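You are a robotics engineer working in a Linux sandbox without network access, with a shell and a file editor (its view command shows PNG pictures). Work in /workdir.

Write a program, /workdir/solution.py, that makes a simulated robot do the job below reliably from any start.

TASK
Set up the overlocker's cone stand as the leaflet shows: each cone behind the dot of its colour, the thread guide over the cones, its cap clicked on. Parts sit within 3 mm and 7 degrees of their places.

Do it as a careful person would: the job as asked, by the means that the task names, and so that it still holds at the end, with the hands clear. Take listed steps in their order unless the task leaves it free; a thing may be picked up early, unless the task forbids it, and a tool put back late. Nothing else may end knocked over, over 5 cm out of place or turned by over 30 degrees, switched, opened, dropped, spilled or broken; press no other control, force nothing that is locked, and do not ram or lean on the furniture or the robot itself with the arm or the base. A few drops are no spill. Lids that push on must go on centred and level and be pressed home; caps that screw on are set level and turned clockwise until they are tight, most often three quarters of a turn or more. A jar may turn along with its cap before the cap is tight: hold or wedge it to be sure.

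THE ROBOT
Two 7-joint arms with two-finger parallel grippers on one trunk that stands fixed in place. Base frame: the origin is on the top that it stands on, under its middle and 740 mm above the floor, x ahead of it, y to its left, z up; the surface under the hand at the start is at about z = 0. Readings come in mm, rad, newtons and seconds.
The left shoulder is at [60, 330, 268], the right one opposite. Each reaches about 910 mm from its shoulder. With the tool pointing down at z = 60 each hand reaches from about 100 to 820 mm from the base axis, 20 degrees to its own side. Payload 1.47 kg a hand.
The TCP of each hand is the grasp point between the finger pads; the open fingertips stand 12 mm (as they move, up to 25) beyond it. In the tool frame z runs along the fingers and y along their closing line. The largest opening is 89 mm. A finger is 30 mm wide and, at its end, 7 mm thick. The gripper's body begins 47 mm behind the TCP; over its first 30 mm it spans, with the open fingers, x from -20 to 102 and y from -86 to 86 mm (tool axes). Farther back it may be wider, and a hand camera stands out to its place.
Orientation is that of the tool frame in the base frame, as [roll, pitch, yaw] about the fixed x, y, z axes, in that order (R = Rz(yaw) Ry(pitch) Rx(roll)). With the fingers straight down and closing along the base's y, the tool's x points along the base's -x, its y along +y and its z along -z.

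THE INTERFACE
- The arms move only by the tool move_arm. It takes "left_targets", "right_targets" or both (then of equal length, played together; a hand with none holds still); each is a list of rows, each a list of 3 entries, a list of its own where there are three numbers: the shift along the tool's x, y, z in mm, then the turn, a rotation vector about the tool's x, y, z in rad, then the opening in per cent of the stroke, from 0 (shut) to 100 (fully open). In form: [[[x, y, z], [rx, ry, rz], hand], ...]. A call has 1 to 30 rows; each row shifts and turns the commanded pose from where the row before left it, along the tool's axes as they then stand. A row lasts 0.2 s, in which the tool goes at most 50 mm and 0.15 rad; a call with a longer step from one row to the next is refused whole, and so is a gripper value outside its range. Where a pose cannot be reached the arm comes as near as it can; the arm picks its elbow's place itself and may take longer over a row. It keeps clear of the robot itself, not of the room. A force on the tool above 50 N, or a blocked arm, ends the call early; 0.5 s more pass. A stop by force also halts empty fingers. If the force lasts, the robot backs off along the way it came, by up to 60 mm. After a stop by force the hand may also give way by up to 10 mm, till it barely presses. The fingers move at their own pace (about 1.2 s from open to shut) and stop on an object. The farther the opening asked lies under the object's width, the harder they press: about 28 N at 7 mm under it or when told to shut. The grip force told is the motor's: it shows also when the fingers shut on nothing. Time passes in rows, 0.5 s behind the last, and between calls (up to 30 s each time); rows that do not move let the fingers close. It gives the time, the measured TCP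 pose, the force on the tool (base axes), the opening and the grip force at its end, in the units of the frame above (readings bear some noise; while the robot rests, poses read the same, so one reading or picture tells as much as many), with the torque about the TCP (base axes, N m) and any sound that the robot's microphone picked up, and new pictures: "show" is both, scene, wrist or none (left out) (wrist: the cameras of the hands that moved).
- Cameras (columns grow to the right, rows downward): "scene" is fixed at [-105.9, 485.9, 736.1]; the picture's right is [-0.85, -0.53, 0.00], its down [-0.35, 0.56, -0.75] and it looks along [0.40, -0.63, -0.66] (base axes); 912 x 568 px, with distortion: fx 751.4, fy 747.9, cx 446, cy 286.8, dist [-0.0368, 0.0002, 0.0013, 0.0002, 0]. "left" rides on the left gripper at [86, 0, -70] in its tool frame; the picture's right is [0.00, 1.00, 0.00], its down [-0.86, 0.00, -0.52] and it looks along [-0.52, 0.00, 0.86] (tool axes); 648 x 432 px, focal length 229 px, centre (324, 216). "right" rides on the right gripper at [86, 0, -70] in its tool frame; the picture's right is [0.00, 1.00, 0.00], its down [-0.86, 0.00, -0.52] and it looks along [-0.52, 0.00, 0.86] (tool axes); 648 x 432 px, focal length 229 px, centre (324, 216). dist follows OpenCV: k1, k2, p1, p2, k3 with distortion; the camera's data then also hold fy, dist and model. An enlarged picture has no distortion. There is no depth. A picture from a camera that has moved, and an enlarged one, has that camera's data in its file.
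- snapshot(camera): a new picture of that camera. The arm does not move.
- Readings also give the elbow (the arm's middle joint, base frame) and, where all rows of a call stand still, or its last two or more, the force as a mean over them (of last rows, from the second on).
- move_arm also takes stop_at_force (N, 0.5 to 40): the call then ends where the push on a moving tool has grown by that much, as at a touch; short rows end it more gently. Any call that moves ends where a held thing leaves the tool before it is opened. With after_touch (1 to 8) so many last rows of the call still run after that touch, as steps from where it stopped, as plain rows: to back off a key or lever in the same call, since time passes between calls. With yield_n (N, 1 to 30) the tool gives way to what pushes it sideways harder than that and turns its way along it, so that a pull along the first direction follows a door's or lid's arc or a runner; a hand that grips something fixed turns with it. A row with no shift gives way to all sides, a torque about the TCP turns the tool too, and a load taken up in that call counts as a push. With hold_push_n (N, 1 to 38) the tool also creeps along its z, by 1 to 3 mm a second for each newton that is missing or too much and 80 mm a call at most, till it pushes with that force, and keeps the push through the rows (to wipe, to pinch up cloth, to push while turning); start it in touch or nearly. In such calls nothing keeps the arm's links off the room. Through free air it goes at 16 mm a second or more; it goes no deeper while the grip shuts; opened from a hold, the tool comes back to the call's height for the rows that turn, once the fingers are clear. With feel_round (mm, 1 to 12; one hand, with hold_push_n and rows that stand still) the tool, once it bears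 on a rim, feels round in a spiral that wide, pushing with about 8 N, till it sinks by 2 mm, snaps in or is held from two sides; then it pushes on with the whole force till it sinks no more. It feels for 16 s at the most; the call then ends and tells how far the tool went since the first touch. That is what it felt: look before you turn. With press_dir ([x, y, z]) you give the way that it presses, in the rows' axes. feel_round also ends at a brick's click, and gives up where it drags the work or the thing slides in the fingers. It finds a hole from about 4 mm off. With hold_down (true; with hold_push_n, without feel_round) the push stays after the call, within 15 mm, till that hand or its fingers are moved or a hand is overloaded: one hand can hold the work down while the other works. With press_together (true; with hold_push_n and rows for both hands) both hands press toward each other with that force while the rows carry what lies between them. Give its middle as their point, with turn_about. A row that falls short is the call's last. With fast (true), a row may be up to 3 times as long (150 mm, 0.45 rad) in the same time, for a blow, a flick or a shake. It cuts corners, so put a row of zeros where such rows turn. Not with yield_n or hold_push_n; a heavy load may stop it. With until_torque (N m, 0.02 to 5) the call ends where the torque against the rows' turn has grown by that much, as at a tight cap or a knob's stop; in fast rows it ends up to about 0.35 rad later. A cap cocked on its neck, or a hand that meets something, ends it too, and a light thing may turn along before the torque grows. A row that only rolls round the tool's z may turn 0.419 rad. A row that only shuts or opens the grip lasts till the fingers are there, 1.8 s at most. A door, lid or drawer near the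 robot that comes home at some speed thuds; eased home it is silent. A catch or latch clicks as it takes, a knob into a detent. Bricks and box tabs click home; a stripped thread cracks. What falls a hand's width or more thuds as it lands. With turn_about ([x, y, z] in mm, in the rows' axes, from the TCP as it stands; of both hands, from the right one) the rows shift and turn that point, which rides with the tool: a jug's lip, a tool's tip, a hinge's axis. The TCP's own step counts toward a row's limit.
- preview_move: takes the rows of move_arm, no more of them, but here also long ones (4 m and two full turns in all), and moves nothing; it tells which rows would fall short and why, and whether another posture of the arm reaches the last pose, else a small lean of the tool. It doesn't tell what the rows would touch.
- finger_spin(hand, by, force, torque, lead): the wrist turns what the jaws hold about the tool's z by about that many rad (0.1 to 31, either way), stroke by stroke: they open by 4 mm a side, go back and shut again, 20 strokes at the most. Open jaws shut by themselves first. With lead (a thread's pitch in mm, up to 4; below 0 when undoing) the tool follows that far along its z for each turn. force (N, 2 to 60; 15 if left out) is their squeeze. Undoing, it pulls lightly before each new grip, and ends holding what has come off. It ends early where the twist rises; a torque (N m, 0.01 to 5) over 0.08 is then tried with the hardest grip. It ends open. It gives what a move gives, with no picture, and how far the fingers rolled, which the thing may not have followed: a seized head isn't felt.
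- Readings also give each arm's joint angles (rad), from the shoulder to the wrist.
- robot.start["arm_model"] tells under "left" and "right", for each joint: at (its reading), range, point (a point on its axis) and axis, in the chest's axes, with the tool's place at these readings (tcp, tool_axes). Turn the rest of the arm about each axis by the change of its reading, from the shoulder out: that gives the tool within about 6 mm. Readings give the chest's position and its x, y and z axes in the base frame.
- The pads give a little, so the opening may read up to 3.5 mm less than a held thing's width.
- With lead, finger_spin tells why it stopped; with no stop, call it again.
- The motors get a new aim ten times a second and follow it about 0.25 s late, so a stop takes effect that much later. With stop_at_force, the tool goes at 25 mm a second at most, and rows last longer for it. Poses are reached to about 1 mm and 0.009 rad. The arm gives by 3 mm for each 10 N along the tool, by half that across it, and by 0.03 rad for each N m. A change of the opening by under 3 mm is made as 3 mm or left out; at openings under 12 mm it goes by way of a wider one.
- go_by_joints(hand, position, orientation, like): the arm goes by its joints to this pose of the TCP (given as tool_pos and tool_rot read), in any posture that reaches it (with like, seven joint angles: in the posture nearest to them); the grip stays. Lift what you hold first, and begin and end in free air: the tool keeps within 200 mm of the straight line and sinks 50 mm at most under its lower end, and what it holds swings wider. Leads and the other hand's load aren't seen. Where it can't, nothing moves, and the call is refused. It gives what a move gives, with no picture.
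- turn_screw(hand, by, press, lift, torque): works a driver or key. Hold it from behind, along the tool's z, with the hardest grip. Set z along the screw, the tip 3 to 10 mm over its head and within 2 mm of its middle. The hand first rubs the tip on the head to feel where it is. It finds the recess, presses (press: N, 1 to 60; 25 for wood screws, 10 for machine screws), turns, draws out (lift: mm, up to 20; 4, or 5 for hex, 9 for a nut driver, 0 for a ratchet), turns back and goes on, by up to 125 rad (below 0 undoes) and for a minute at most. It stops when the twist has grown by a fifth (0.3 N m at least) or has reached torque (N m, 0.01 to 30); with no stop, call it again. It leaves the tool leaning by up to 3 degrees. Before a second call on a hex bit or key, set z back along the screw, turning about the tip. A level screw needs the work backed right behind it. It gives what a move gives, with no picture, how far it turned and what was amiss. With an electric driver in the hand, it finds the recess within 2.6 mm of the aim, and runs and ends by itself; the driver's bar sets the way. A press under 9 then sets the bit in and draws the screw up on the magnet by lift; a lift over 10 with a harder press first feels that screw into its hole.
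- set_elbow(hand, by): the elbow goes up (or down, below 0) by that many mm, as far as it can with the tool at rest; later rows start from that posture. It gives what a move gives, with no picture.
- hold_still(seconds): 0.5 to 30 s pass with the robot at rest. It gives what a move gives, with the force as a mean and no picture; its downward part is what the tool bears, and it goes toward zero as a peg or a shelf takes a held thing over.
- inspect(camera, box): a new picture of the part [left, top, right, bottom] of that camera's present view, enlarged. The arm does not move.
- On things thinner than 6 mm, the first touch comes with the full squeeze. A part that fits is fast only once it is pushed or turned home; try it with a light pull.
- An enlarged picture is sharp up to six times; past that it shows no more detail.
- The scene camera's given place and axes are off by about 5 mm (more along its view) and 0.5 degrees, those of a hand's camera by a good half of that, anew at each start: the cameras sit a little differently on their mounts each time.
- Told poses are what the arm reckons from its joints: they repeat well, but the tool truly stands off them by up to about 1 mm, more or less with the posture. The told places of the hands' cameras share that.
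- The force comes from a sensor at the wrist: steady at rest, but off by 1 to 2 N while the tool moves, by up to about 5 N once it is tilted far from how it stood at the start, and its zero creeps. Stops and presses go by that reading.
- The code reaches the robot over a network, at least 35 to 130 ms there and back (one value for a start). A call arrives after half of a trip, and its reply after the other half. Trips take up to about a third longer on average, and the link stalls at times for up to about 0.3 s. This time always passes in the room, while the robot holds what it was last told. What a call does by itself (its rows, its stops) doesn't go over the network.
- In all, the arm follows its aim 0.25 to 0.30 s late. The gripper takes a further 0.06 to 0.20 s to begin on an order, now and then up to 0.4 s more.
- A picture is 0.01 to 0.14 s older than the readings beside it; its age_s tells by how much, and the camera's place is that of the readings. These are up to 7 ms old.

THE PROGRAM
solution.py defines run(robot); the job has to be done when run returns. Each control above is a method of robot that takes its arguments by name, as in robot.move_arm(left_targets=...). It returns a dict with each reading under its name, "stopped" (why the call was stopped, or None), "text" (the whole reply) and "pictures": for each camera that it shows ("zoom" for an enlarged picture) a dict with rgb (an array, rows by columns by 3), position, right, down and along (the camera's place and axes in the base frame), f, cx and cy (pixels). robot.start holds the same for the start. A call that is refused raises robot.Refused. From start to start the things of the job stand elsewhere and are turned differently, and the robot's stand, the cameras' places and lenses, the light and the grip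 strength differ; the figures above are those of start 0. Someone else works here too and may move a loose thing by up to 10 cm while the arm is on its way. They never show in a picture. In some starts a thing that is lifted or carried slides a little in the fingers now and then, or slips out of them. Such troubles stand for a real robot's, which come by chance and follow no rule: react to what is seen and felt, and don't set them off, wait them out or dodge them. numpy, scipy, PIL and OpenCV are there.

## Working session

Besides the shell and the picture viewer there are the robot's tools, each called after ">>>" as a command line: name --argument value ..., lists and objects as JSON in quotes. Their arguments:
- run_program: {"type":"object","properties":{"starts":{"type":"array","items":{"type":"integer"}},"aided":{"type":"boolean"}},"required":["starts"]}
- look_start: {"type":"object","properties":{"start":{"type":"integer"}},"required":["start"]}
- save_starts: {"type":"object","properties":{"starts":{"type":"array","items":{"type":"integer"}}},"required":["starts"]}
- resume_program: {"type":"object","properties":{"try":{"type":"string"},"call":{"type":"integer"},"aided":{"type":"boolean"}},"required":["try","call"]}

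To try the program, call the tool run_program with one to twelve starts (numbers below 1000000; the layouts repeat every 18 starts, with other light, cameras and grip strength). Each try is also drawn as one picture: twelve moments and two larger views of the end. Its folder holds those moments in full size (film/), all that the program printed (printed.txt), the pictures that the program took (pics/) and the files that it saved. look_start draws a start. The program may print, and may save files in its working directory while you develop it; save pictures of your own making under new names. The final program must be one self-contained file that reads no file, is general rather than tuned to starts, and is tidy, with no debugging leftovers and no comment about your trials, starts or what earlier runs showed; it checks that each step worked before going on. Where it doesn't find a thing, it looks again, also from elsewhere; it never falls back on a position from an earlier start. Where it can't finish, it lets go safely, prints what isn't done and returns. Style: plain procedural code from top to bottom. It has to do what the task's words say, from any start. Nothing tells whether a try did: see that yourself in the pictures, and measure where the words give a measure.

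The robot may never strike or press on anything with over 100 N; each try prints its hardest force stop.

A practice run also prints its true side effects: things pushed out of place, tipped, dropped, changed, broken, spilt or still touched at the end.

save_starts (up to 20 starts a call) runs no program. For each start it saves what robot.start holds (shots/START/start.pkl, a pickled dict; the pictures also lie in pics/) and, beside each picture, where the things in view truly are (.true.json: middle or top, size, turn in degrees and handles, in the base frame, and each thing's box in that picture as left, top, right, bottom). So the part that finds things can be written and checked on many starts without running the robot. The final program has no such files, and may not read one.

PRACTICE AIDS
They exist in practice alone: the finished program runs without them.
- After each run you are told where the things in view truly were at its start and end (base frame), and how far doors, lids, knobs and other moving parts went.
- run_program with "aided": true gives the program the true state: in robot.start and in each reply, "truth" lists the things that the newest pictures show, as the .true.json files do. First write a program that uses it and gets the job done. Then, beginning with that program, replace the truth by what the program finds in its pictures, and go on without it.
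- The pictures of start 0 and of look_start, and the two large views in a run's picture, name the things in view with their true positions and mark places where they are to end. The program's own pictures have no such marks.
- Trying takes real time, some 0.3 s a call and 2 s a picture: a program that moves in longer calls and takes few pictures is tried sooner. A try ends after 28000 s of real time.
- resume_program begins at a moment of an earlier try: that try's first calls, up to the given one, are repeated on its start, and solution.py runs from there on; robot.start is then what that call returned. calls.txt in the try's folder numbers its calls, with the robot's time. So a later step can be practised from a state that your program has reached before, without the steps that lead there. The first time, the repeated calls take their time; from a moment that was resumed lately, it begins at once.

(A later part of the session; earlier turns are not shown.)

```bash
cd /workdir && cat src/c1_fit.py src/c2_find.py
```

```text
# ---------------------------------------------------------------- fitting a shape to pictures

BODIES = {kind: [np.unique(ConvexHull(np.vstack([ring[::1 + len(ring) // 40] for ring in rings])).equations.round(4), axis=0)
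                 for rings, _ in shape] for kind, shape in SHAPES.items()}


def project(view, points):
    """The pixels where points show, and how many pixels make a millimetre there."""
    local = (points - view.camera[:3, 3]) @ view.camera[:3, :3]
    scale = view.f / np.maximum(local[..., 2:], 5)
    return local[..., :2] * scale + view.centre, scale[..., 0]


def sample(image, pixels):
    return cv2.remap(image, pixels.astype(np.float32), None, cv2.INTER_LINEAR)


def blot(mask, pixels):
    cv2.fillConvexPoly(mask, cv2.convexHull(pixels.round().astype(np.int32)), 0)


def view_of(job, hand, reply):
    """A hand camera's picture, with where it was taken from and which of it is clear of the hand."""
    picture = reply['pictures'].get('zoom') or reply['pictures'][hand]
    camera = shift(*picture['position'])
    camera[:3, :3] = np.c_[picture['right'], picture['down'], picture['along']]
    view = SimpleNamespace(hand=hand, camera=camera @ job.mounts[hand], f=picture['f'], rgb=picture['rgb'],
                           centre=np.array([picture['cx'], picture['cy']]) - 0.5, edges={}, tints={},
                           clear=np.pad(np.ones(np.subtract(picture['rgb'].shape[:2], 6), np.float32), 3))
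    half = job.now[hand + '_grip_width'] / 2
    finger = np.vstack([oblong(31, 10, fingertips(2 * half) + 1, 0, half + 4.5),
                        oblong(33, 26, -25, 0, half + 12.5), oblong(33, 26, -60, 0, half + 12.5)])
    knuckle = np.vstack([oblong(38, 24, -12, 0, half + 16), oblong(38, half + 30, -60, 0, half / 2 + 35)])
    palm = np.vstack(block(72, 130, -80, -46, -4))
    for corners in (finger, finger * [1, -1, 1], knuckle, knuckle * [1, -1, 1], palm):
        blot(view.clear, project(view, moved(tool_pose(job, hand), corners))[0])
    return view


def is_behind(eye, points, pose, planes):
    """Which of the points a convex body hides from the eye."""
    heights = moved(inverse(pose), np.vstack([eye, points])) @ planes[:, :3].T + planes[:, 3] + 0.25
    start, end = heights[0], heights[1:]
    crossing = start / (start - end + 1e-9)
    enters = np.where(start > 0, np.where(end > 0, 2, crossing), 0).max(axis=1)
    leaves = np.where((start <= 0) & (end > 0), crossing, 1).min(axis=1)
    return enters < leaves


def in_sight(view, points, items):
    """Which of the points are in the picture and hidden neither by the hand nor by these things."""
    pixels, _ = project(view, points)
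    seen = sample(view.clear, pixels[None])[0] > 0.5
    low, high = pixels[seen].min(axis=0, initial=1e6), pixels[seen].max(axis=0, initial=-1e6)
    for item in items:
        covered, _ = project(view, moved(item.pose, CORNERS[item.kind]))
        if (covered.min(axis=0) < high).all() and (covered.max(axis=0) > low).all():
            for planes in BODIES[item.kind]:
                seen[seen] = ~is_behind(view.camera[:3, 3], points[seen], item.pose, planes)
    return seen


def outline(view, item, others):
    """Points on the edges that a thing shows in a picture, and the pixel directions across these edges."""
    lines = []
    for rings, edges in SHAPES[item.kind]:
        corners = np.vstack(rings)
        pixels, _ = project(view, moved(item.pose, corners))
        lines += [corners[cv2.convexHull(pixels.astype(np.float32), returnPoints=False)[:, 0]]] + edges
    lines = [moved(item.pose, along_edges(line, max(2.5, np.ptp(CORNERS[item.kind]) / 100))) for line in lines]
    starts, ends = np.vstack(lines), np.vstack([np.roll(line, -1, axis=0) for line in lines])
    seen = in_sight(view, (starts + ends) / 2, [item] + others)
    along = unit(project(view, ends[seen])[0] - project(view, starts[seen])[0])
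    return (starts + ends)[seen] / 2, along[:, ::-1] * [1, -1]


def edge_strength(view, blur, pixels, across):
    """How clearly, from 0 to 1, the picture changes in the direction `across` at each row of pixels."""
    blur = round(max(1.0, blur))
    if blur not in view.edges:
        smooth = cv2.GaussianBlur(view.rgb + np.float32(12), (0, 0), blur)
        level = cv2.GaussianBlur(smooth, (0, 0), 2 * blur)
        red, green, blue = np.moveaxis((cv2.Sobel(smooth, -1, 1, 0) + 1j * cv2.Sobel(smooth, -1, 0, 1)) / level, 2, 0)
        squares = (0.3 * blur) ** 2 * ((red + green + blue) ** 2 / 9 + 2 * (red - green) ** 2 + 2 * (blue - green) ** 2)
        view.edges[blur] = np.dstack([squares.real, squares.imag]).astype(np.float32)
    doubled = np.c_[across[:, 0] ** 2 - across[:, 1] ** 2, 2 * across[:, 0] * across[:, 1]]
    step = np.sqrt(np.maximum(0, np.einsum('ijk,ik->ij', sample(view.edges[blur], pixels), doubled)))
    return step / (step + 0.1)


def match_edges(view, item, others, reach):
    """Pairs the thing's outline with the nearest edges of the picture, up to `reach` mm away.

    Gives the points, the normals of the planes through the eye that they should lie in, and the
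    weights of these pairs; None where the thing is out of sight.
    """
    points, across = outline(view, item, others)
    if len(points) < 8:
        return None
    pixels, scale = project(view, points)
    steps = np.linspace(-1, 1, 25)
    probes = pixels[:, None] + across[:, None] * (np.maximum(reach * scale, 1.5)[:, None] * steps)[..., None]
    strength = edge_strength(view, np.median(scale) * reach / 7, probes, across)
    peaks = (strength >= np.roll(strength, 1, axis=1)) & (strength >= np.roll(strength, -1, axis=1))
    merit = (strength * peaks * np.exp(-steps ** 2))[:, 1:-1]
    found = probes[np.arange(len(points)), merit.argmax(axis=1) + 1]
    normals = np.c_[across, -np.sum(across * (found - view.centre), axis=1) / view.f] @ view.camera[:3, :3].T
    return SimpleNamespace(view=view, points=points, across=across, normals=normals, weights=merit.max(axis=1),
                           noise=np.maximum(reach / 4, 0.5 / scale))


def misfit(match, motion):
    """The weighted gaps between matched edges once the thing has moved; wild ones count for little."""
    gaps = np.sum((moved(motion, match.points) - match.view.camera[:3, 3]) * match.normals, axis=1) / match.noise
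    return match.weights * gaps / np.sqrt(1 + gaps ** 2 / 2) * np.sqrt(min(1, 60 / len(gaps)))


def change_in(frame, change):
    """The motion in the base frame for a shift and a turn in this frame's axes."""
    return frame @ shift(*change[:3]) @ turn(*change[3:]) @ inverse(frame)


def scan(views, item, others, frame, span):
    """Shifts the thing, by up to `span` along the frame's axes, to where its outline meets most edges."""
    step = max(1.2, max(span) / (8 if min(span) else 12))
    grid = np.stack(np.meshgrid(*[step * np.arange(-(size // step), size // step + 1) for size in span]), axis=-1)
    shifts = grid.reshape(-1, 3) @ frame[:3, :3].T
    score = -0.03 * np.linalg.norm(shifts, axis=1) / max(span)
    for view in views:
        points, across = outline(view, item, others)
        if len(points) >= 8:
            few = slice(None, None, 1 + len(points) // 200)
            pixels, scale = project(view, points[few, None] + shifts)
            score += edge_strength(view, 0.5 * step * np.median(scale), pixels, across[few]).mean(axis=0)
    item.pose = shift(*shifts[score.argmax()]) @ item.pose


def fit(views, item, others, frame, slack, span=None):
    """Moves the thing so that its outline lies on the pictures' edges. Returns how well it does, 0 to 1.

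    `slack` tells how far off the thing's pose is likely to be, as shifts along and turns about the
    axes of `frame`; `span` asks for a wider search first.
    """
    guess = item.pose
    if span:
        scan(views, item, others, frame, span)
    frame = item.pose @ inverse(guess) @ frame
    start, slack, amounts = item.pose, np.array(slack, float), np.zeros(6)
    for reach in (4, 2.5, 2.5, 1.5, 1.0, 0.7):
        matches = [match for view in views for match in [match_edges(view, item, others, reach)] if match]
        if not matches:
            return 0.0
        undo = start @ inverse(item.pose)

        def residuals(amounts):
            motion = change_in(frame, amounts * slack) @ undo
            return np.concatenate([misfit(match, motion) for match in matches] + [amounts])

        amounts = least_squares(residuals, amounts, method='lm', max_nfev=40).x
        item.pose = change_in(frame, amounts * slack) @ start
    return np.concatenate([match.weights for match in matches]).mean()


def calibrate(job, hand, views):
    """Works out how a camera really sits on its mount, from its pictures of the plate from all round."""
    for span in (18, 5):
        sights = []
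        for view in views:
            seen = thing('plate', job.plate.pose)
            if fit([view], seen, [], seen.pose, (5, 5, 10, 0.01, 0.01, 0.01), (span, span, span)) > 0.33:
                sights.append((match_edges(view, seen, [], 1.5), inverse(seen.pose)))

        def poses(amounts):
            return (change_in(np.eye(4), amounts[:6] * (4, 4, 10, 0.006, 0.006, 0.006)),
                    change_in(job.plate.pose, amounts[6:] * (8, 8, 0, 0, 0, 0.03)) @ job.plate.pose)

        def residuals(amounts):
            mount, pose = poses(amounts)
            return np.concatenate([misfit(match, match.view.camera @ inverse(match.view.camera @ mount) @ pose @ undo)
                                   for match, undo in sights] + [amounts])

        mount, job.plate.pose = poses(least_squares(residuals, np.zeros(12)).x)
        job.mounts[hand] = job.mounts[hand] @ mount
        for view in views:
            view.camera = view.camera @ mount


# ---------------------------------------------------------------- finding things by their colour

CELL = 3.0                                  # the table is searched in squares of this size

# The lowest and the highest redness, blueness and brightness of each tint, against white.
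TINTS = {
    'white': ((-0.13, -0.07, -0.65), (0.07, 0.18, 9)),
    'steel': ((-0.14, -0.07, -1.4), (0.1, 0.25, 9)),
    'dark': ((-0.14, -0.11, -9), (0.14, 0.3, -0.55)),
    'olive': ((-0.45, -0.26, -9), (-0.15, 0, -0.1)),
    'table': ((0.01, -0.35, -9), (0.2, -0.06, 9)),
    'wood': ((0.12, -0.55, -9), (0.33, -0.18, 9)),
    'orange': ((0.27, -9, -9), (0.8, -0.3, 9)),
    'red': ((0.85, -0.3, -9), (9, 9, 9)),
    'blue': ((-0.7, 0.45, -9), (0.2, 9, 9)),
    'green': ((-9, -9, -9), (-0.6, 0, 9)),
    'yellow': ((0, -9, -9), (0.31, -0.8, 9)),
}
TINT_OF = {'mat': 'olive', 'plate': 'white', 'rack': 'wood', 'low block': 'wood', 'tall block': 'wood',
           'pin': 'steel', 'felt': 'dark', 'holder': 'orange', 'thick mast': 'steel',
           'thin mast': 'steel', 'guide': 'white', 'cap': 'dark'}

# By how much a thing may be tipped over when it is at rest.
RESTS = {'pin': [1.571], 'holder': [0, 1.692, np.pi], 'cone': [0, 1.669], 'thick mast': [1.556],
         'thin mast': [1.524], 'cap': [0, 1.571, np.pi]}


def log_colours(rgb):
    """Redness, blueness and brightness, such that a change of light only adds a constant."""
    red, green, blue = np.moveaxis(np.log(rgb + np.float32(4)), -1, 0)
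    return np.stack([red - green, blue - green, green], axis=-1)


def balance(job, hand, views):
    """Learns what white looks like in one camera: as the lightest patches that are not burnt out."""
    pixels = np.vstack([view.rgb[:len(view.rgb) // 2].reshape(-1, 3) for view in views])
    pixels = pixels[pixels.max(axis=1) < 250]
    lightness = pixels.min(axis=1)
    job.whites[hand] = np.median(log_colours(pixels[lightness >= np.percentile(lightness, 97)]), axis=0)
    for view in views:
        view.tints = {}


def tinted(job, view, tint):
    """1 where the picture has this tint. Steel also has to stand out from what it lies on."""
    if tint not in view.tints:
        colours = log_colours(cv2.GaussianBlur(view.rgb, (0, 0), 0.7))
        mask = cv2.inRange(colours - job.whites[view.hand], *np.array(TINTS[tint], float)) > 0
        if tint == 'white':                     # burnt-out and very dim pixels have no hue to go by
            mask |= view.rgb.min(axis=2) > 225
        elif tint == 'dark':
            mask |= colours[..., 2] < job.whites[view.hand][2] - 2.1
        elif tint == 'steel':
            background = log_colours(cv2.medianBlur(view.rgb, 1 + 2 * int(view.f / 12)))
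            mask &= np.linalg.norm((colours - background) * [1, 1, 0.8], axis=2) > 0.1
        view.tints[tint] = np.packbits(mask)
    return np.unpackbits(view.tints[tint], count=view.clear.size).reshape(view.clear.shape).astype(np.float32)


def ground(job, points, margin=0.0):
    """The height of the table, or of the mat or the plate, under these points or within a margin of them."""
    heights = np.zeros(points.shape[:-1])
    for item in job.built:
        if item.kind in ('mat', 'plate'):
            (low, high), _ = SHAPES[item.kind][0]
            level = moved(inverse(item.pose), points)[..., :2]
            inside = ((level > low[2, :2] - margin) & (level < low[0, :2] + margin)).all(axis=-1)
            heights[inside] = np.maximum(heights[inside], item.pose[2, 3] + high[0, 2])
    return heights


def ground_grid(job, low, high):
    """Points all over the ground between two corners."""
    x, y = np.meshgrid(np.arange(low[0], high[0], CELL), np.arange(low[1], high[1], CELL))
    grid = np.dstack([x, y, np.zeros_like(x)])
    grid[..., 2] = ground(job, grid)
    return grid


def votes(job, views, grid, tint, heights, known=()):
    """For each point of the grid, the share of the pictures that show the tint at all these heights over it."""
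    total, weight = np.zeros((2, *grid.shape[:2]), np.float32)
    for view in views:
        clear = view.clear.copy()
        for item in known:
            for rings, _ in SHAPES[item.kind][item.kind in ('mat', 'plate'):]:
                blot(clear, project(view, moved(item.pose, np.vstack(rings)))[0])
        spots = [project(view, grid + [0, 0, height]) for height in heights]
        seen = np.min([sample(clear, pixels) for pixels, _ in spots], axis=0) * spots[0][1] ** 2
        total += seen * np.min([sample(tinted(job, view, tint), pixels) for pixels, _ in spots], axis=0)
        weight += seen
    return total / (weight + 0.02)


def is_open_table(job, point):
    return (cv2.pointPolygonTest(job.table, point[:2], False) > 0
            and all(np.linalg.norm(point[:2] - foot) > 75 for foot in FEET.values())
            and np.linalg.norm(job.clutter[:, :2] - point[:2], axis=1).min(initial=99) > 15)


def resting(kind, tip):
    """The pose of a thing that rests tipped over by this angle, with its main body over the origin."""
    pose = turn(y=tip) @ shift(*-MIDDLES[kind])
    return shift(z=-moved(pose, CORNERS[kind])[:, 2].min()) @ pose


def is_round(kind, pose):
    """Whether a thing in this pose looks the same however it is turned about the vertical."""
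    return len(SHAPES[kind][0][0][0]) > 4 and bool(abs(pose[2, 2]) > 0.8)


def hunches(job, views, grid, kind, tint, tip, count):
    """The poses in which a thing's footprint best covers patches of its tint on the table."""
    rest = resting(kind, tip)
    bodies = [moved(rest, np.vstack(rings)) for rings, _ in SHAPES[kind]]
    size, height = np.linalg.norm(np.vstack(bodies)[:, :2], axis=1).max(), bodies[0][:, 2].max()
    heights = [0.2 * height, 0.85 * height] if height > 30 else [0.8 * height]
    shares = votes(job, views, grid, tint, heights, job.things + job.built)
    half = int(size / CELL) + 5
    yaws, flips = ([0], [0]) if is_round(kind, rest) else (np.arange(0, np.pi, min(0.26, 8 / size)), [0, np.pi])
    if kind in COMES_IN.values():
        yaws = [heading(job.plate.pose)]        # the wooden stands lie square with the plate
    best, best_yaw = np.zeros((2, *shares.shape), np.float32)
    for yaw in yaws:
        free = np.ones((2 * half + 1, 2 * half + 1), np.float32)
        for body in bodies:
            blot(free, moved(turn(z=yaw), body)[:, :2] / CELL + half)
        footprint, margin = 1 - free, free - cv2.erode(free, np.ones((7, 7)))
        kernel = footprint / footprint.sum() - margin / margin.sum()
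        score = cv2.filter2D(shares, -1, kernel, borderType=cv2.BORDER_CONSTANT)
        best_yaw[score > best], best = yaw, np.maximum(best, score)
    peaks = np.argwhere((best == cv2.dilate(best, np.ones((11, 11)))) & (best > 0.12))
    peaks = [tuple(peak) for peak in peaks if is_open_table(job, grid[tuple(peak)])]
    return [shift(*grid[peak]) @ turn(z=best_yaw[peak] + flip) @ rest
            for peak in sorted(peaks, key=lambda peak: -best[peak])[:count] for flip in flips]


def homes(job, kind):
    """Where a kind of part stands in its wooden stand."""
    spots = [shift(0, y) for y in RACK] if kind == 'pin' else [shift(z=REST * (kind == 'guide'))]
    return [item.pose @ spot for item in job.built if item.kind == COMES_IN.get(kind) for spot in spots]


def is_at_home(job, item):
    return lean(item.pose) < 0.5 and any(apart(home, item.pose) < 6 for home in homes(job, item.kind))


def is_doubtful(job, item):
    return item.score < DOUBTFUL - 0.1 * is_at_home(job, item)


def beside(job, item):
    """Everything that is known but this thing, and but the mat, which hides nothing."""
    return [other for other in job.things + job.built if other is not item and other.kind != 'mat']


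def inner_points(item):
    corners = moved(item.pose, np.vstack([along_edges(ring, 20)[::1 + len(ring) // 10]
                                          for ring in SHAPES[item.kind][0][0]]))
    return np.vstack([middle(item) + share * (corners - middle(item)) for share in (0.5, 0.8)])


def best_views(job, views, item):
    """The few pictures that show a good part of a thing largest."""
    points = inner_points(item)
    shares = np.array([in_sight(view, points, beside(job, item)).mean() for view in views])
    merits = shares * (shares > 0.3) * [project(view, middle(item))[1] for view in views]
    return [views[index] for index in np.argsort(merits)[::-1][:4] if merits[index] > 0.3 * merits.max()]


def fill(job, views, item):
    """How much of a thing shows its tint, 0 to 1; 1 where the pictures show too little of it to tell."""
    points, count, shown = inner_points(item), 0, []
    for view in views:
        seen = in_sight(view, points, beside(job, item))
        count += seen.sum()
        if item.kind == 'cone':                 # its tube is of another colour
            seen &= ~is_behind(view.camera[:3, 3], points, item.pose, BODIES['cone'][1])
        shown += list(sample(tinted(job, view, item.colour or TINT_OF[item.kind]), project(view, points)[0][None])[0, seen])
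    return np.mean(shown) if shown and count > 0.6 * len(points) else 1.0


def own_edges(job, views, item):
    """The share of the edges along a thing's outline that are not those of something known, 0 to 1."""
    own = total = 1e-6
    for match in filter(None, (match_edges(view, item, beside(job, item), 0.7) for view in views)):
        pixels, scale = project(match.view, match.points)
        theirs = np.zeros(len(pixels), bool)
        for other in beside(job, item) + [job.mat]:
            points, across = outline(match.view, other, [])
            offsets = (pixels[:, None] - project(match.view, points)[0]) / scale[:, None, None]
            theirs |= ((np.linalg.norm(offsets, axis=2) < 6) & (np.abs(np.sum(offsets * across, axis=2)) < 2)
                       & (np.abs(match.across @ across.T) > 0.9)).any(axis=1)
        own, total = own + match.weights[~theirs].sum(), total + match.weights.sum()
    return own / total


def credit(job, views, item):
    """How far a fit is to be believed, 0 to 1: by its tint, or for fallen steel by its having edges of its own."""
    if TINT_OF.get(item.kind) != 'steel':
        return np.sqrt(fill(job, views, item))
    if lean(item.pose) < 0.5 or item.score < 0.3:
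        return 1.0
    shown = max(in_sight(view, inner_points(item), beside(job, item)).mean() for view in views)
    return min(1, 0.2 + own_edges(job, views, item)) * min(1, shown / 0.6)


def land(job, item):
    """Moves a thing up or down till it rests on what is under it. Returns by how much."""
    points = moved(item.pose, SKINS[item.kind])
    lift = -points[:, 2].min()
    for other in job.things + job.built:
        corners = moved(other.pose, CORNERS[other.kind])
        if (corners.min(axis=0) < points.max(axis=0))[:2].all() and (corners.max(axis=0) > points.min(axis=0))[:2].all():
            for planes in BODIES[other.kind]:
                x, y, z = other.pose[:3, :3] @ planes[:, :3].T
                outside = moved(inverse(other.pose), points) @ planes[:, :3].T + planes[:, 3] + 3 * np.hypot(x, y)
                upward = z > -0.01
                ways_out = -outside / np.where(upward, np.maximum(z, 0.01), z)
                top, bottom = ways_out[:, upward].min(axis=1), ways_out[:, ~upward].max(axis=1)
                lift = top[(top > bottom) & (bottom < 15)].max(initial=lift)
    item.pose = shift(z=lift) @ item.pose
    return abs(lift)


def settle(job, views, item, span, lies_free, tilted=False):
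    """Fits a thing at about the lean that it is thought to have. One that lies free must rest on something."""
    spin, others = 0.1 * (not is_round(item.kind, item.pose)), beside(job, item)
    slack = (3, 3, 4, 0.15, 0.15, spin) if tilted else (3, 3, 0.4, 0.008, 0.008, spin)
    item.score = fit(views, item, others, shift(*middle(item)), slack, (span, span, 0))
    lift = land(job, item) if lies_free else 0
    if 1 < lift < 30:
        slack = (3, 3, 0.4, 0.01 + 0.03 * tilted, 0.01 + 0.03 * tilted, spin)
        item.score = fit(views, item, others, shift(*middle(item)), slack, (2 + lift, 2 + lift, 0))
        lift = land(job, item)
    item.score *= lift < 3.5


def unsettle(job, views, item, guess):
    """Tries whether a thing leans on something instead, from several tilts; it takes a clearly better fit."""
    centre, to_beat = middle(thing(item.kind, guess)), item.score + 0.03
    sight = views[0].camera[:3, 3] - centre
    gentle = disc(0.35 if item.kind in STANDS_ALONE else 0.15, 0)[::8]
    steep = disc(0.75, 0)[::5] if item.kind == 'felt' else []
    for tilt in [(0, 0, 0), *gentle, *steep]:
        trial = thing(item.kind, shift(*centre) @ turn(*tilt) @ shift(*-centre) @ guess)
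        if np.linalg.norm(tilt) > 0.5:
            trial.pose = shift(*sight / sight[2] * 15) @ trial.pose
        settle(job, views, trial, 10, True, True)
        if 0.36 < trial.score < 0.65:
            settle(job, views, trial, 4, True, True)
        if trial.score > to_beat:
            item.pose, item.score, to_beat = trial.pose, trial.score, trial.score
        if trial.score > 0.6:
            break


def rethink(job, views, item):
    """Tries all the ways in which a stubby thing can rest where it is, and takes the one that fits best."""
    spot, to_beat = shift(*middle(item)[:2]), item.score + 0.04
    for rest in (resting(item.kind, tip) for tip in RESTS[item.kind]):
        for yaw in [0] if is_round(item.kind, rest) else np.arange(16) * np.pi / 8:
            trial = thing(item.kind, spot @ turn(z=yaw) @ rest)
            land(job, trial)
            settle(job, views, trial, 10, True)
            if trial.score > to_beat:
                item.pose, item.score, to_beat = trial.pose, trial.score, trial.score


def is_reversed(view, cap, before):
    """Whether a cap is fitted end for end: by the hole in its foot if an end shows, or else by how it was before."""
    facing = unit(view.camera[:3, 3] - middle(cap)) @ cap.pose[:3, 2]
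    if abs(facing) < 0.45:
        return cap.pose[:3, 2] @ before[:3, 2] < 0
    rings = np.stack([disc(size, HANDLING['cap'].height * (facing > 0)) for size in np.arange(4, 6.6, 0.5)], axis=1)
    pixels, scale = project(view, moved(cap.pose, rings))
    along = unit(np.roll(pixels[:, 0], 1, axis=0) - np.roll(pixels[:, 0], -1, axis=0))
    has_hole = edge_strength(view, 0.3 * scale.mean(), pixels, along[:, ::-1] * [1, -1]).max(axis=1).mean() > 0.49
    return has_hole == (facing > 0)


def overlap(item, other):
    return np.linalg.norm(middle(item) - middle(other)) < (25 if item.kind == other.kind else 10)


def find(job, views, grid, kind, colour=None, wanted=1, places=()):
    """Up to `wanted` things of one kind that the pictures show and that are not known yet.

    They are looked for at the given places, and, until enough are found, all over the grid.
    """
    known = [item for item in job.things + job.built if (item.kind in HANDLING) == (kind in HANDLING)]
    found = []
    for anywhere in (False, True):
        poses = places if not anywhere else [
            pose for tip in RESTS.get(kind, [0])
            for pose in hunches(job, views, grid, kind, colour or TINT_OF[kind], tip, wanted + 3)]
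        trials = [thing(kind, pose, colour) for pose in poses]
        shown = [(item, best_views(job, views, item)) for item in trials]
        lie_free = anywhere and kind in HANDLING
        for item, near in shown:
            settle(job, near, item, 12, lie_free)
        for (item, near), guess in zip(shown, poses):
            if lie_free and near and not any(other.score > 0.52 and overlap(item, other) for other in trials):
                unsettle(job, near, item, guess)
        for item, near in shown:
            item.score *= 0.7 ** sum(overlap(item, other) and item.pose[:3, 2] @ other.pose[:3, 2] > 0.85
                                     for other in job.refuted)
            item.score *= 1 if cv2.pointPolygonTest(job.table, middle(item)[:2], True) > 25 else 0.5
            item.score *= credit(job, near, item)
        for item in sorted(trials, key=lambda item: -item.score):
            if item.score > (0.3 if kind in HANDLING else 0.12) and not any(overlap(item, other) for other in known + found):
                found.append(item)
        if len(found) >= wanted:
            break
    return found[:wanted]
```

```bash
cd /workdir && cat src/c3_look.py src/d_plan.py
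```

```text
# ---------------------------------------------------------------- looking

REACH = (-150, -1000), (800, 1000)          # the corners of the area that is searched
OVERVIEW = {'right': (-1.25, -0.35, 0.55), 'left': (-0.75, 0.15)}       # bearings to look from
PARTS = ([('cone', colour, 1) for colour in COLOURS]
         + [(kind, None, count) for kind, count in (('holder', 4), ('guide', 1), ('felt', 4), ('thick mast', 1),
                                                    ('thin mast', 1), ('pin', 4), ('cap', 1))])


def look(job, hand):
    return view_of(job, hand, job.robot.snapshot(camera=hand))


def look_thoroughly(job, hand):
    """A picture, and enlargements of the part of it that lies ahead of the fingers."""
    boxes = [[30, 20, 354, 236], [294, 20, 618, 236]]
    return [look(job, hand)] + [view_of(job, hand, job.robot.inspect(camera=hand, box=box)) for box in boxes]


def look_closely(job, hand, points, margin):
    """An enlarged picture of these points, with a margin in mm around them."""
    wide = job.lenses[hand]
    wide.camera = tool_pose(job, hand) @ wide.on_tool @ job.mounts[hand]
    pixels, scale = project(wide, points)
    low, high = (pixels - margin * scale[:, None]).min(axis=0), (pixels + margin * scale[:, None]).max(axis=0)
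    frame = np.array(wide.rgb.shape[1::-1])
    half = frame / 2 * np.clip(((high - low) / frame).max(), 1 / 6, 1)
    centre = np.clip((low + high) / 2, half, frame - half)
    box = [int(edge) for edge in (*(centre - half), *(centre + half))]
    return view_of(job, hand, job.robot.inspect(camera=hand, box=box))


def head(item):
    """Points on as much of a part as a close look takes in."""
    points = SKINS[item.kind]
    top = [0, 0, HANDLING[item.kind].height]
    reach = {'guide': 62, 'thick mast': 70, 'thin mast': 70}.get(item.kind, 999) if lean(item.pose) < 0.5 else 999
    return moved(item.pose, points[np.linalg.norm(points - top, axis=1) < reach])


def overview(job, variant):
    """Pictures of the whole table from high up; each variant takes them from other places."""
    views = []
    for hand, angles in OVERVIEW.items():
        for angle in angles:
            twist = np.pi + (0, 1.3, -1.3)[variant % 3]
            pose = around(hand, angle + 0.2 * (variant % 2), 380, max(340, job.tallest + 90), twist)
            job.opening[hand] = STROKE
            travel(job, hand, pose, False)
            set_fingers(job, hand, STROKE)
            views += look_thoroughly(job, hand) if variant else [look(job, hand)]
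    return views


def round_the_plate(job, hand):
    """Pictures of the plate from two heights and from all sides."""
    spot = min((job.plate.pose @ shift(0, y) for y in (-76, -38, 0, 38, 76)), key=lambda pose: abs(radius(hand, pose) - 400))
    views = []
    for z, twist in ((240, 0.6), (190, 0.6), (190, 2.2), (240, np.pi), (190, -2.2), (190, -0.6), (240, -1.5)):
        pose = around(hand, bearing(hand, spot), radius(hand, spot), spot[2, 3] + z, twist)
        if posture(hand, pose, False):
            travel(job, hand, pose, False)
            views.append(look(job, hand))
    line(job, hand, shift(z=60) @ job.aim[hand])
    return views


def measure_mat(job, views):
    """Finds the mat anew, now that the plate and the cameras are known."""
    job.built = [job.plate]
    job.mat.pose = (hunches(job, views, ground_grid(job, *REACH), 'mat', 'olive', 0, 1) + [job.mat.pose])[0]
    fit(views, job.mat, job.built, job.mat.pose, (3, 3, 0.1, 0, 0, 0.01), (20, 20, 0))
    job.built = [job.mat, job.plate]


def table_in(job, views):
    """The outline of the table top: the patch of its colour that lies round the mat."""
    grid = ground_grid(job, *REACH)
    on_mat = cv2.dilate((grid[..., 2] > 0).astype(np.uint8), np.ones((21, 21)))
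    wood = on_mat | (votes(job, views, grid, 'table', [0]) > 0.6)
    _, patches = cv2.connectedComponents(cv2.erode(wood, np.ones((7, 7))))
    top = np.vstack([grid[patches == patches[grid[..., 2] > 0].max()],
                     moved(job.mat.pose, CORNERS['mat'] * [1.6, 1.2, 0])])
    return cv2.convexHull(top[:, :2].astype(np.float32))


def leaflet_in(job, views):
    """Points on the leaflet: the paper that leans away behind the mat."""
    grid = ground_grid(job, *REACH)
    paper = cv2.blur(votes(job, views, grid, 'white', [15]), (5, 5)) > 0.5
    points = grid[::4, ::4][cv2.morphologyEx(paper.astype(np.uint8), cv2.MORPH_CLOSE, np.ones((15, 15)))[::4, ::4] > 0]
    x, y, _ = moved(inverse(job.plate.pose), points).T
    behind = (x > 230) & (np.abs(y) < 330)
    points[:, 2] = np.clip(2 * (x - x[behind].min(initial=300)) + 20, 0, 250)
    return points[behind & (x < 420)]


def dots_in(job, views):
    """The colours of the plate's dots, in the order of the pins."""
    hues = {'red': (1, 0.17), 'blue': (-0.3, 0.9), 'green': (-0.9, -0.4), 'yellow': (0.17, -1)}
    seen = []
    for y in SLOTS:
        points = moved(job.plate.pose, disc(3, PLATE, DOT, y)[::5])
        seen.append(sum((sample(log_colours(view.rgb) - job.whites[view.hand], project(view, points)[0][None])
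                         [0, in_sight(view, points, []), :2]).sum(axis=0) for view in views))
    return max(permutations(COLOURS), key=lambda order: sum(unit(hue) @ hues[name] for hue, name in zip(seen, order)))


def take_note(job, views, low, high):
    """Brings the list of loose parts up to date with these pictures, between two corners of the table."""
    for item in job.things:
        inside = (middle(item)[:2] > low).all() and (middle(item)[:2] < high).all()
        if inside and TINT_OF.get(item.kind) != 'steel' and fill(job, views, item) < 0.4:
            forget(job, item)
    grid = ground_grid(job, low, high)
    for kind, colour, count in PARTS:
        is_wanted = job.wanted == (kind, colour)
        known = [item for item in job.things if not (is_wanted and is_doubtful(job, item))] + job.built
        missing = count - sum((item.kind, item.colour) == (kind, colour) for item in known)
        if missing > 0:
            job.things += find(job, views, grid, kind, colour, missing, homes(job, kind) + [job.seat] * is_wanted)
    take_stock(job)


def find_stands(job, views):
    """Finds the wooden stands that parts come in. The guide hides its rests, so they are found by way of it."""
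    corners = moved(job.mat.pose, CORNERS['mat'])
    grid = ground_grid(job, corners.min(axis=0), corners.max(axis=0))
    for kind in ('rack', 'tall block', 'low block'):
        job.built += find(job, views, grid, kind)
    places = hunches(job, views, grid + [0, 0, REST], 'guide', 'white', 0, 3)
    job.built += [thing('rests', shift(z=-REST) @ guide.pose) for guide in find(job, views, grid, 'guide', places=places)]


def get_bearings(job):
    """Finds the fixed things, calibrates both hand cameras on the plate, and finds the parts."""
    for hand in SHOULDERS:
        job.lenses[hand] = view_of(job, hand, job.robot.start)
        job.lenses[hand].on_tool = inverse(tool_pose(job, hand)) @ job.lenses[hand].camera
    views, job.table = [], np.float32(oblong(*np.ptp(REACH, axis=0), 0, *np.mean(REACH, axis=0))[:, :2])
    for variant in range(3):
        views += overview(job, variant)
        own = [view for view in views if view.hand == 'right']
        balance(job, 'right', own)
        job.built = []
        for kind in ('mat', 'plate'):
            job.built += find(job, own, ground_grid(job, *REACH), kind)
        if len(job.built) == 2:
            break
    else:
        raise Mishap('the mat and the base plate are not to be seen')
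    job.mat, job.plate = job.built
    for hand in ('left', 'right'):
        views += round_the_plate(job, hand)
        own = [view for view in views if view.hand == hand]
        calibrate(job, hand, own)
        balance(job, hand, own)
    measure_mat(job, views)
    job.table, job.clutter, job.dots = table_in(job, views), leaflet_in(job, views), dots_in(job, views)
    job.wall = job.table[..., 0].max()
    find_stands(job, views)
    take_note(job, views, *REACH)


def survey(job, variant):
    take_note(job, overview(job, variant), *REACH)


def look_around(job, hand):
    """Searches the table under the hand from three sides."""
    spot, views = job.aim[hand], []
    set_fingers(job, hand, STROKE)
    distance = np.clip(radius(hand, spot), 300, job.wall - 220)
    for twist in (sideways(job, hand), np.pi, -sideways(job, hand)):
        pose = around(hand, bearing(hand, spot), distance, max(260, job.tallest + 80), twist)
        travel(job, hand, pose, False)
        views += look_thoroughly(job, hand)
    take_note(job, views, spot[:2, 3] - 400, spot[:2, 3] + 400)


def look_again(job, plan):
    """Checks from above that the things around a part are as they were. Returns whether the part is."""
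    spot = middle(plan.item)
    take_note(job, [look(job, plan.hand)], spot[:2] - 200, spot[:2] + 200)
    for item in like_things(job):
        if np.linalg.norm(middle(item) - spot) < 10:
            item.pose, plan.item = plan.item.pose, item
            return True
    return False


def measure_loose(job, hand, item):
    """Measures a loose part from close by. Returns whether it is there; if not, it is forgotten."""
    forget(job, item)
    expected = thing(item.kind, item.pose)
    views = [look_closely(job, hand, head(item), 18)]
    lies_free = item.kind in STANDS_ALONE or item.kind == 'guide' or lean(item.pose) > 0.9
    settle(job, views, item, 15, lies_free)
    if not lies_free:
        item.score = fit(views, item, beside(job, item), item.pose @ shift(z=10), (0.5, 0.5, 0.2, 0.02, 0.02, 0.05))
    elif item.score < 0.62:
        unsettle(job, views, item, expected.pose)
    if item.kind == 'cap' or item.kind == 'holder' and item.score < 0.55:
        rethink(job, views, item)
    if item.kind != 'guide':
        item.score *= credit(job, views, item)
    if lies_free and item.score < 0.55:
        grid = ground_grid(job, middle(expected)[:2] - 120, middle(expected)[:2] + 120)
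        for other in find(job, views, grid, item.kind, item.colour):
            if other.score > item.score + 0.03:
                item.pose, item.score = other.pose, other.score
    if item.kind == 'cap' and is_reversed(views[0], item, expected.pose):
        item.pose = item.pose @ shift(z=HANDLING['cap'].height) @ turn(x=np.pi)
    if item.score > 0.42:
        job.things.append(item)
    else:
        job.refuted.append(expected)
    take_stock(job)
    return item.score > 0.42


def measure_grip(job, plan, jolted=False):
    """Measures how the held part lies in the fingers, where it may have slid, or swung after a jolt."""
    tool, kind = tool_pose(job, plan.hand), plan.item.kind
    squeezed = job.now[plan.hand + '_grip_width'] / 54 if kind == 'felt' else 1
    start, pads = tool @ np.diag([1, squeezed, 1, 1]) @ inverse(plan.grip), tool @ shift(z=15)
    held = thing(kind, start)
    views = [look_closely(job, plan.hand, head(held) if kind == 'guide' else moved(start, SKINS[kind]), 14)]
    in_line = plan.grip[2, 2] < -0.98
    held.score = fit(views, held, [], pads, (1, 0.3, 4, 0.004, 0.025, 0.004) if in_line else (3, 0.3, 3, 0.01, 0.08, 0.01),
                     (1.2 if in_line else 6, 0, 12))
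    for angle in (0, 0.2, -0.2, 0.45, -0.45) if held.score < 0.55 and (jolted or not in_line) else ():
        trial = thing(kind, change_in(pads, (0, 0, 0, 0, angle, 0)) @ start)
        trial.score = fit(views, trial, [], pads, (3, 0.3, 3, 0.01, 0.1, 0.01), (18, 0, 14)) - 0.1
        held = max(held, trial, key=lambda option: option.score)
    if held.score > 0.36:
        plan.grip = plan.grip @ inverse(tool) @ start @ inverse(held.pose) @ tool


def measure_seat(job, plan, slot):
    """Measures what the held part is to go on, as its hand sees it from where it is."""
    hand, kind = plan.hand, plan.item.kind
    held = thing(kind, tool_pose(job, hand) @ inverse(plan.grip))
    seat = seat_of(job, kind, slot)
    mouth = moved(seat, disc(18, HANDLING[kind].depth))
    base = job.fitted.get((RESTS_ON[kind], slot))
    if RESTS_ON[kind] in ('plate', 'pin'):
        mark = disc(42, PLATE, -8, SLOTS[slot]) if kind == 'cone' else disc(4, PLATE, DOT, SLOTS[slot])
        points = mouth if kind == 'thick mast' else np.vstack([mouth, moved(job.plate.pose, mark)])
        views = [look_closely(job, hand, points, 12)]
        before = job.plate.pose
        fit(views, job.plate, beside(job, job.plate) + [held], seat, (2, 2, 0.1, 0, 0, 0.002), (5, 5, 0))
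        for item in job.fitted.values():
            item.pose = job.plate.pose @ inverse(before) @ item.pose
        play, span = 0.2, None
    else:
        views = [look_closely(job, hand, np.vstack([mouth, mouth - [0, 0, 35]]), 14)]
        play, span = 1.5, (4, 4, 0) if kind == 'cap' else (7, 7, 0)
    if base:
        base.score = fit(views, base, beside(job, base) + [held], base.pose @ shift(z=10),
                         (play, play, 0.1, 0.015, 0.015, 0.01), span)
    job.seat = seat_of(job, kind, slot)


def sits(job, hand, placed):
    """Whether a part that was let go shows in its place; its pose is then the measured one."""
    play = 8 if placed.kind == 'guide' else 3
    if placed.kind == 'guide':
        placed.pose = change_in(placed.pose, SAG) @ placed.pose
    seat = middle(placed)
    views = [look_closely(job, hand, head(placed), 10 + play)]
    placed.score = fit(views, placed, beside(job, placed), placed.pose, (play / 4, play / 4, 0.2, 0.015, 0.015, 0.01),
                       (play, play, 0))
    if placed.kind == 'guide':
        foot = seat_of(job, 'thick mast', 0)
        x, y, z = moved(inverse(foot), placed.pose[:3, 3])
        job.fitted['thin mast', 0].pose = foot @ turn(-y / z, x / z) @ shift(z=FOOT['thin mast'])
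    return placed.score > (0.38 if placed.kind == 'guide' else 0.52) and np.linalg.norm(middle(placed) - seat) < play + 1


# ---------------------------------------------------------------- choosing how to take and place a part

COLUMN = np.vstack([disc(1, z) for z in range(0, 331, 30)])


def take_stock(job):
    """Gathers the points that the hands keep clear of."""
    job.skins = [(item, moved(item.pose, SKINS[item.kind])) for item in job.things + job.built if item.kind != 'mat']
    job.tallest = max([points[:, 2].max() for _, points in job.skins] + [150.0])


def obstacles(job, hand, pose, without):
    """The points of everything near a pose, and those of what the robot stands on."""
    points = np.vstack([points for item, points in job.skins if item is not without] + [job.clutter])
    sizes = {'left': 125, 'right': 125, 'trunk': 75, hand: 62}
    bases = np.vstack([COLUMN * [size, size, 1] + [*FEET[name], 0] for name, size in sizes.items()])
    return [group[np.linalg.norm(group[:, :2] - pose[:2, 3], axis=1) < 300] for group in (points, bases)]


def hand_clearances(tool, opening, tip, points):
    """The gaps between the points and the hand's pieces, each taken with all that lies behind it."""
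    half = opening / 2
    # lowest x, highest x, half width in y, front z
    pieces = np.array([[-15, 15, half + 8, tip], [-15, 15, half + 15, tip - 8], [-18, 18, half + 28, -15],
                       [-18, 18, half + 44, -35], [-22, 102, 50, -47], [-56, 102, 55, -77]]).T[:, :, None]
    x, y, z = moved(inverse(tool), points).T
    outside = np.maximum([np.maximum(pieces[0] - x, x - pieces[1]), np.abs(y) - pieces[2], z - pieces[3]], 0)
    return np.linalg.norm(outside, axis=0).min(axis=1, initial=100)


def grips(item, askew):
    """Poses of the tool in a part's frame. The hand is in line with the part, or askew about the closing line."""
    handling, upright = HANDLING[item.kind], lean(item.pose) < 0.9
    over = shift(z=handling.height) @ turn(x=np.pi)
    frames = [over] if lean(item.pose) > 2.3 else [np.eye(4)] + [turn(z=np.pi)] * (handling.sides == 1)
    # The fingertips reach past the part's axis, but their corners stay off the ground both while it
    # lies and while it stands. A cap that has rolled up to the mat is taken from above the mat's edge.
    if not askew:
        options = [(0, 0)] * bool(upright)
    elif upright:
        options = [(pitch, 9) for pitch in (0.3, 0.55, 0.8) if item.kind in STANDS_ALONE]
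    else:
        options = [(pitch, min(9, handling.girth / 2 - 1.2 - 15 * abs(np.cos(pitch))))
                   for pitch in (0.55, 0.8, 1.05, 1.3, 1.57, 1.85, 2.1)] + [(1.57, 1.8)] * (item.kind == 'cap')
    for pitch, beyond in options:
        height = max(0.5, handling.tips - 2 * pitch if upright else handling.waist) + 15 * np.sin(pitch)
        for sign in (1, -1) if pitch else (0,):
            for frame in frames:
                yield (frame @ shift(-sign * beyond, 0, height) @ turn(y=sign * pitch) @ DOWN
                       @ shift(z=-fingertips(handling.width)))


def hang_of(grip):
    return max(25.0, np.linalg.norm(grip[:3, 3]))


def is_off_the_ground(job, tool, opening, tip):
    corners = moved(tool, np.vstack([oblong(30, 14, tip), oblong(30, opening + 15, tip - 0.5),
                                     oblong(143, 100, -45, 32.5), oblong(162, 110, -80, 23)]))
    return (corners[:, 2] > ground(job, corners, 2.5) - 0.5).all()


def stances(job, hand, kind, pose, grip, without=None, near=None):
    """The best way in each of the arm's two postures to hold a part that is at this pose.

    With `near`, only ways in which the tool is turned about like that pose count.
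    """
    handling = HANDLING[kind]
    points, bases = obstacles(job, hand, pose, without)
    # What a part rests on, or an upright one sits round, stays between the fingers.
    x, y, z = moved(inverse(pose), points).T
    off_axis = np.hypot(x, y) - handling.width / 2
    between = off_axis < 6 if lean(pose) < 0.1 else (off_axis < 1) & (z < 5) & (lean(pose) < 0.9)
    around_it = np.vstack([points[~between], bases])
    tall = points[points[:, 2] > 60]
    tip = fingertips(handling.width)
    # A round part that lies is taken with the closing line about level.
    first = np.arctan2(pose[2, 1], pose[2, 0]) if not handling.sides and abs(pose[2, 2]) < 0.8 else 0
    best = {}
    for spin in first + np.linspace(0, 2 * np.pi, handling.sides or 36, endpoint=False):
        tool = pose @ turn(z=spin) @ grip
        if tool[2, 2] > -0.4 or abs(tool[2, 1]) > 0.55 or near is not None and np.abs(tool - near)[:3, :3].max() > 0.45:
            continue
        arms = [(flipped, arm, high) for flipped in (False, True) if (arm := posture(hand, tool, flipped))
                and (high := posture(hand, raised(job, tool, hang_of(grip)), flipped))]
        way_down = [shift(z=z) @ tool for z in (0, 30, 60, 100, 150)[:1 if tool[2, 2] < -0.98 else 5]]
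        for opening in (handling.wide, handling.narrow) if arms else ():
            gaps = np.min([hand_clearances(above, opening, tip, around_it) for above in way_down], axis=0)
            if gaps.min() > (4 if opening == handling.wide else 1) and is_off_the_ground(job, tool, opening, tip):
                break
        else:
            continue
        for flipped, arm, high in arms:
            joints = arm.wrist - np.outer([0, 70, 140], arm.forearm)
            room = np.r_[gaps, np.linalg.norm(tall[:, None] - joints, axis=2).min(initial=arm.wrist[2]) - 55]
            roll = arm.angles[6]
            cost = (np.sum(12 / room) + 6 * (opening == handling.narrow) + flipped * (1 + 7 * (radius(hand, tool) > 280))
                    + (max(0, 270 - radius(OTHER[hand], tool)) / 20) ** 2
                    + (max(0, high.span - 560) / 20) ** 2 + (max(0, 200 - arm.span) / 12) ** 2
                    + (3 * max(0, abs(roll) - 2.2)) ** 2 + 0.2 * abs(roll - job.now[hand + '_joint angles'][6])
                    + 20 * (np.pi - lean(tool)) ** 2 + 40 * abs(tool[2, 1]) * (lean(pose) > 0.9))
            cost += 40 * sum((hand, flipped) == arm_barred and apart(tool, barred) < 25
                             and np.abs(tool - barred)[:3, :3].max() < 0.4 for arm_barred, barred in job.barred)
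            has_room = room.min() > 1 and max(tool[0, 3], arm.wrist[0] - 50) < job.wall - 140
            if has_room and (flipped not in best or cost < best[flipped].cost):
                best[flipped] = SimpleNamespace(cost=cost, tool=tool, spin=spin, flipped=flipped, opening=opening)
    return best


def stands_up(kind, grip):
    """Whether a part can be stood on the mat in this grip."""
    return kind in STANDS_ALONE and grip[2, 2] < -0.45


def clear_places(job, plan, rests, seat):
    """Poses on the mat that have room for a part in one of these ways to rest, the handiest first."""
    length, width, top = CORNERS['mat'].max(axis=0) - [38, 38, 0]
    spots = moved(job.mat.pose, [[x, y, top] for x in np.linspace(-length, length, 7) for y in np.linspace(-width, width, 25)])
    taken = KDTree(np.vstack([points[:, :2] for item, points in job.skins if item is not plan.item]))
    detour = sum(np.linalg.norm(spots[:, :2] - pose[:2, 3], axis=1) for pose in (plan.item.pose, seat))
    spots = spots[np.argsort(detour / 20 - np.minimum(taken.query(spots[:, :2])[0], 70))]
    for pose in [shift(*spot) @ rest for spot in [*spots[:12], *spots[12::3]] for rest in rests]:
        points = moved(pose, SKINS[plan.item.kind][::3])
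        if taken.query(points[:, :2])[0].min() > 12 and np.ptp(ground(job, points)) < 1:
            put = stances(job, plan.hand, plan.item.kind, pose, plan.grip, plan.item).get(plan.take.flipped)
            if put:
                yield pose, put


def rests_in(kind, grip):
    """The ways in which a part can be put on the mat in this grip."""
    if stands_up(kind, grip):
        return [np.eye(4)]
    tips = [0] if kind == 'guide' else [tip for tip in RESTS.get(kind, []) if 1 < tip < 2]
    return [turn(z=yaw) @ resting(kind, tip) for tip in tips for yaw in np.arange(8) * np.pi / 4]


def stopover(job, plan, seat):
    """A clear place on the mat to set a part down, from where it can go on; None if there is none."""
    options = []
    for pose, put in clear_places(job, plan, rests_in(plan.item.kind, plan.grip), seat):
        onward = plan_part(job, [thing(plan.item.kind, pose, score=1)], seat, plan.stops - 1)
        if onward:
            options.append((put.cost + onward.cost, pose))
        if len(options) == 4:
            break
    return min(options, key=lambda option: option[0], default=(0, None))[1]


def ways(job, items, seat, askew):
    """All ways to take one of these like things, each with the stance at the seat if it gets there."""
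    plans, puts = [], {}
    for item in items:
        kind = item.kind
        for hand in SHOULDERS:
            for grip in grips(item, askew):
                for take in stances(job, hand, kind, item.pose, grip, item).values():
                    key = hand, grip.tobytes()
                    if key not in puts and not (askew and kind in STANDS_ALONE):
                        puts[key] = stances(job, hand, kind, seat @ shift(z=HANDLING[kind].short), grip, item)
                    put = puts.get(key, {}).get(take.flipped)
                    stops = 0 if put else 1 if stands_up(kind, grip) or kind not in STANDS_ALONE else 2
                    cost = (take.cost + (put.cost if put else 70 * stops) + 6 * (job.at_work != {hand})
                            + 5 * (take.flipped != is_flipped(job, hand)) + 200 * max(0, DOUBTFUL - item.score))
                    if put or askew or kind in STANDS_ALONE or kind == 'guide':
                        plans.append(SimpleNamespace(cost=cost, item=item, hand=hand, grip=grip, take=take, put=put,
                                                     stops=stops))
    return plans


def plan_part(job, items, seat, stops=2):
    """The cheapest plan to bring one of these like things to the seat with at most so many stops, or None.

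    The wrist cannot turn over with a load. A thing that cannot be taken in a way that reaches the
    seat gets a plan with no `put` but a `stop`: a better place, where it is set down first.
    """
    plans = ways(job, items, seat, False)
    if not any(plan.cost < 60 for plan in plans) and (stops or items and items[0].kind not in STANDS_ALONE):
        plans += ways(job, items, seat, True)
    for plan in sorted((plan for plan in plans if plan.cost < 260), key=lambda plan: plan.cost):
        plan.stop = stopover(job, plan, seat) if 0 < plan.stops <= stops else None
        if plan.put or plan.stop is not None:
            return plan
    return None


def plan_drag(job, item):
    """How a corner of the shut fingertips in a hemmed-in felt's hole can draw it to where it can be taken, or None."""
    points, _ = obstacles(job, 'left', item.pose, item)
    under = (np.linalg.norm(points[:, :2] - middle(item)[:2], axis=1) < 25) & (points[:, 2] < middle(item)[2] + 6)
    higher = KDTree(points[points[:, 2] > points[under, 2].max(initial=item.pose[2, 3]) + 3, :2])
    pokes = [shift(z=HANDLING['felt'].height) @ turn(0.35 * side, pitch) @ DOWN
             @ shift(15 * np.sign(pitch), 6 * side, -fingertips(0)) for pitch in (0.35, -0.35, 0.55) for side in (1, -1)]
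    starts = [(hand, stance) for hand in SHOULDERS for poke in pokes
              for stance in stances(job, hand, 'fingertips', item.pose, poke, item).values()]
    for way in np.vstack([disc(size, 0)[::5] for size in (30, 45, 65)]):
        path = middle(item) + np.outer([0.3, 0.6, 1], way)
        options = [SimpleNamespace(cost=stance.cost, hand=hand, take=stance, way=way) for hand, stance in starts
                   if hand_clearances(shift(*way) @ stance.tool, 0, fingertips(0), points).min() > 3]
        goal = thing('felt', shift(*way) @ item.pose, score=1)
        if options and higher.query(path[:, :2])[0].min() > 26 and plan_part(job, [goal], job.seat):
            return min(options, key=lambda option: option.cost)
    return None
```

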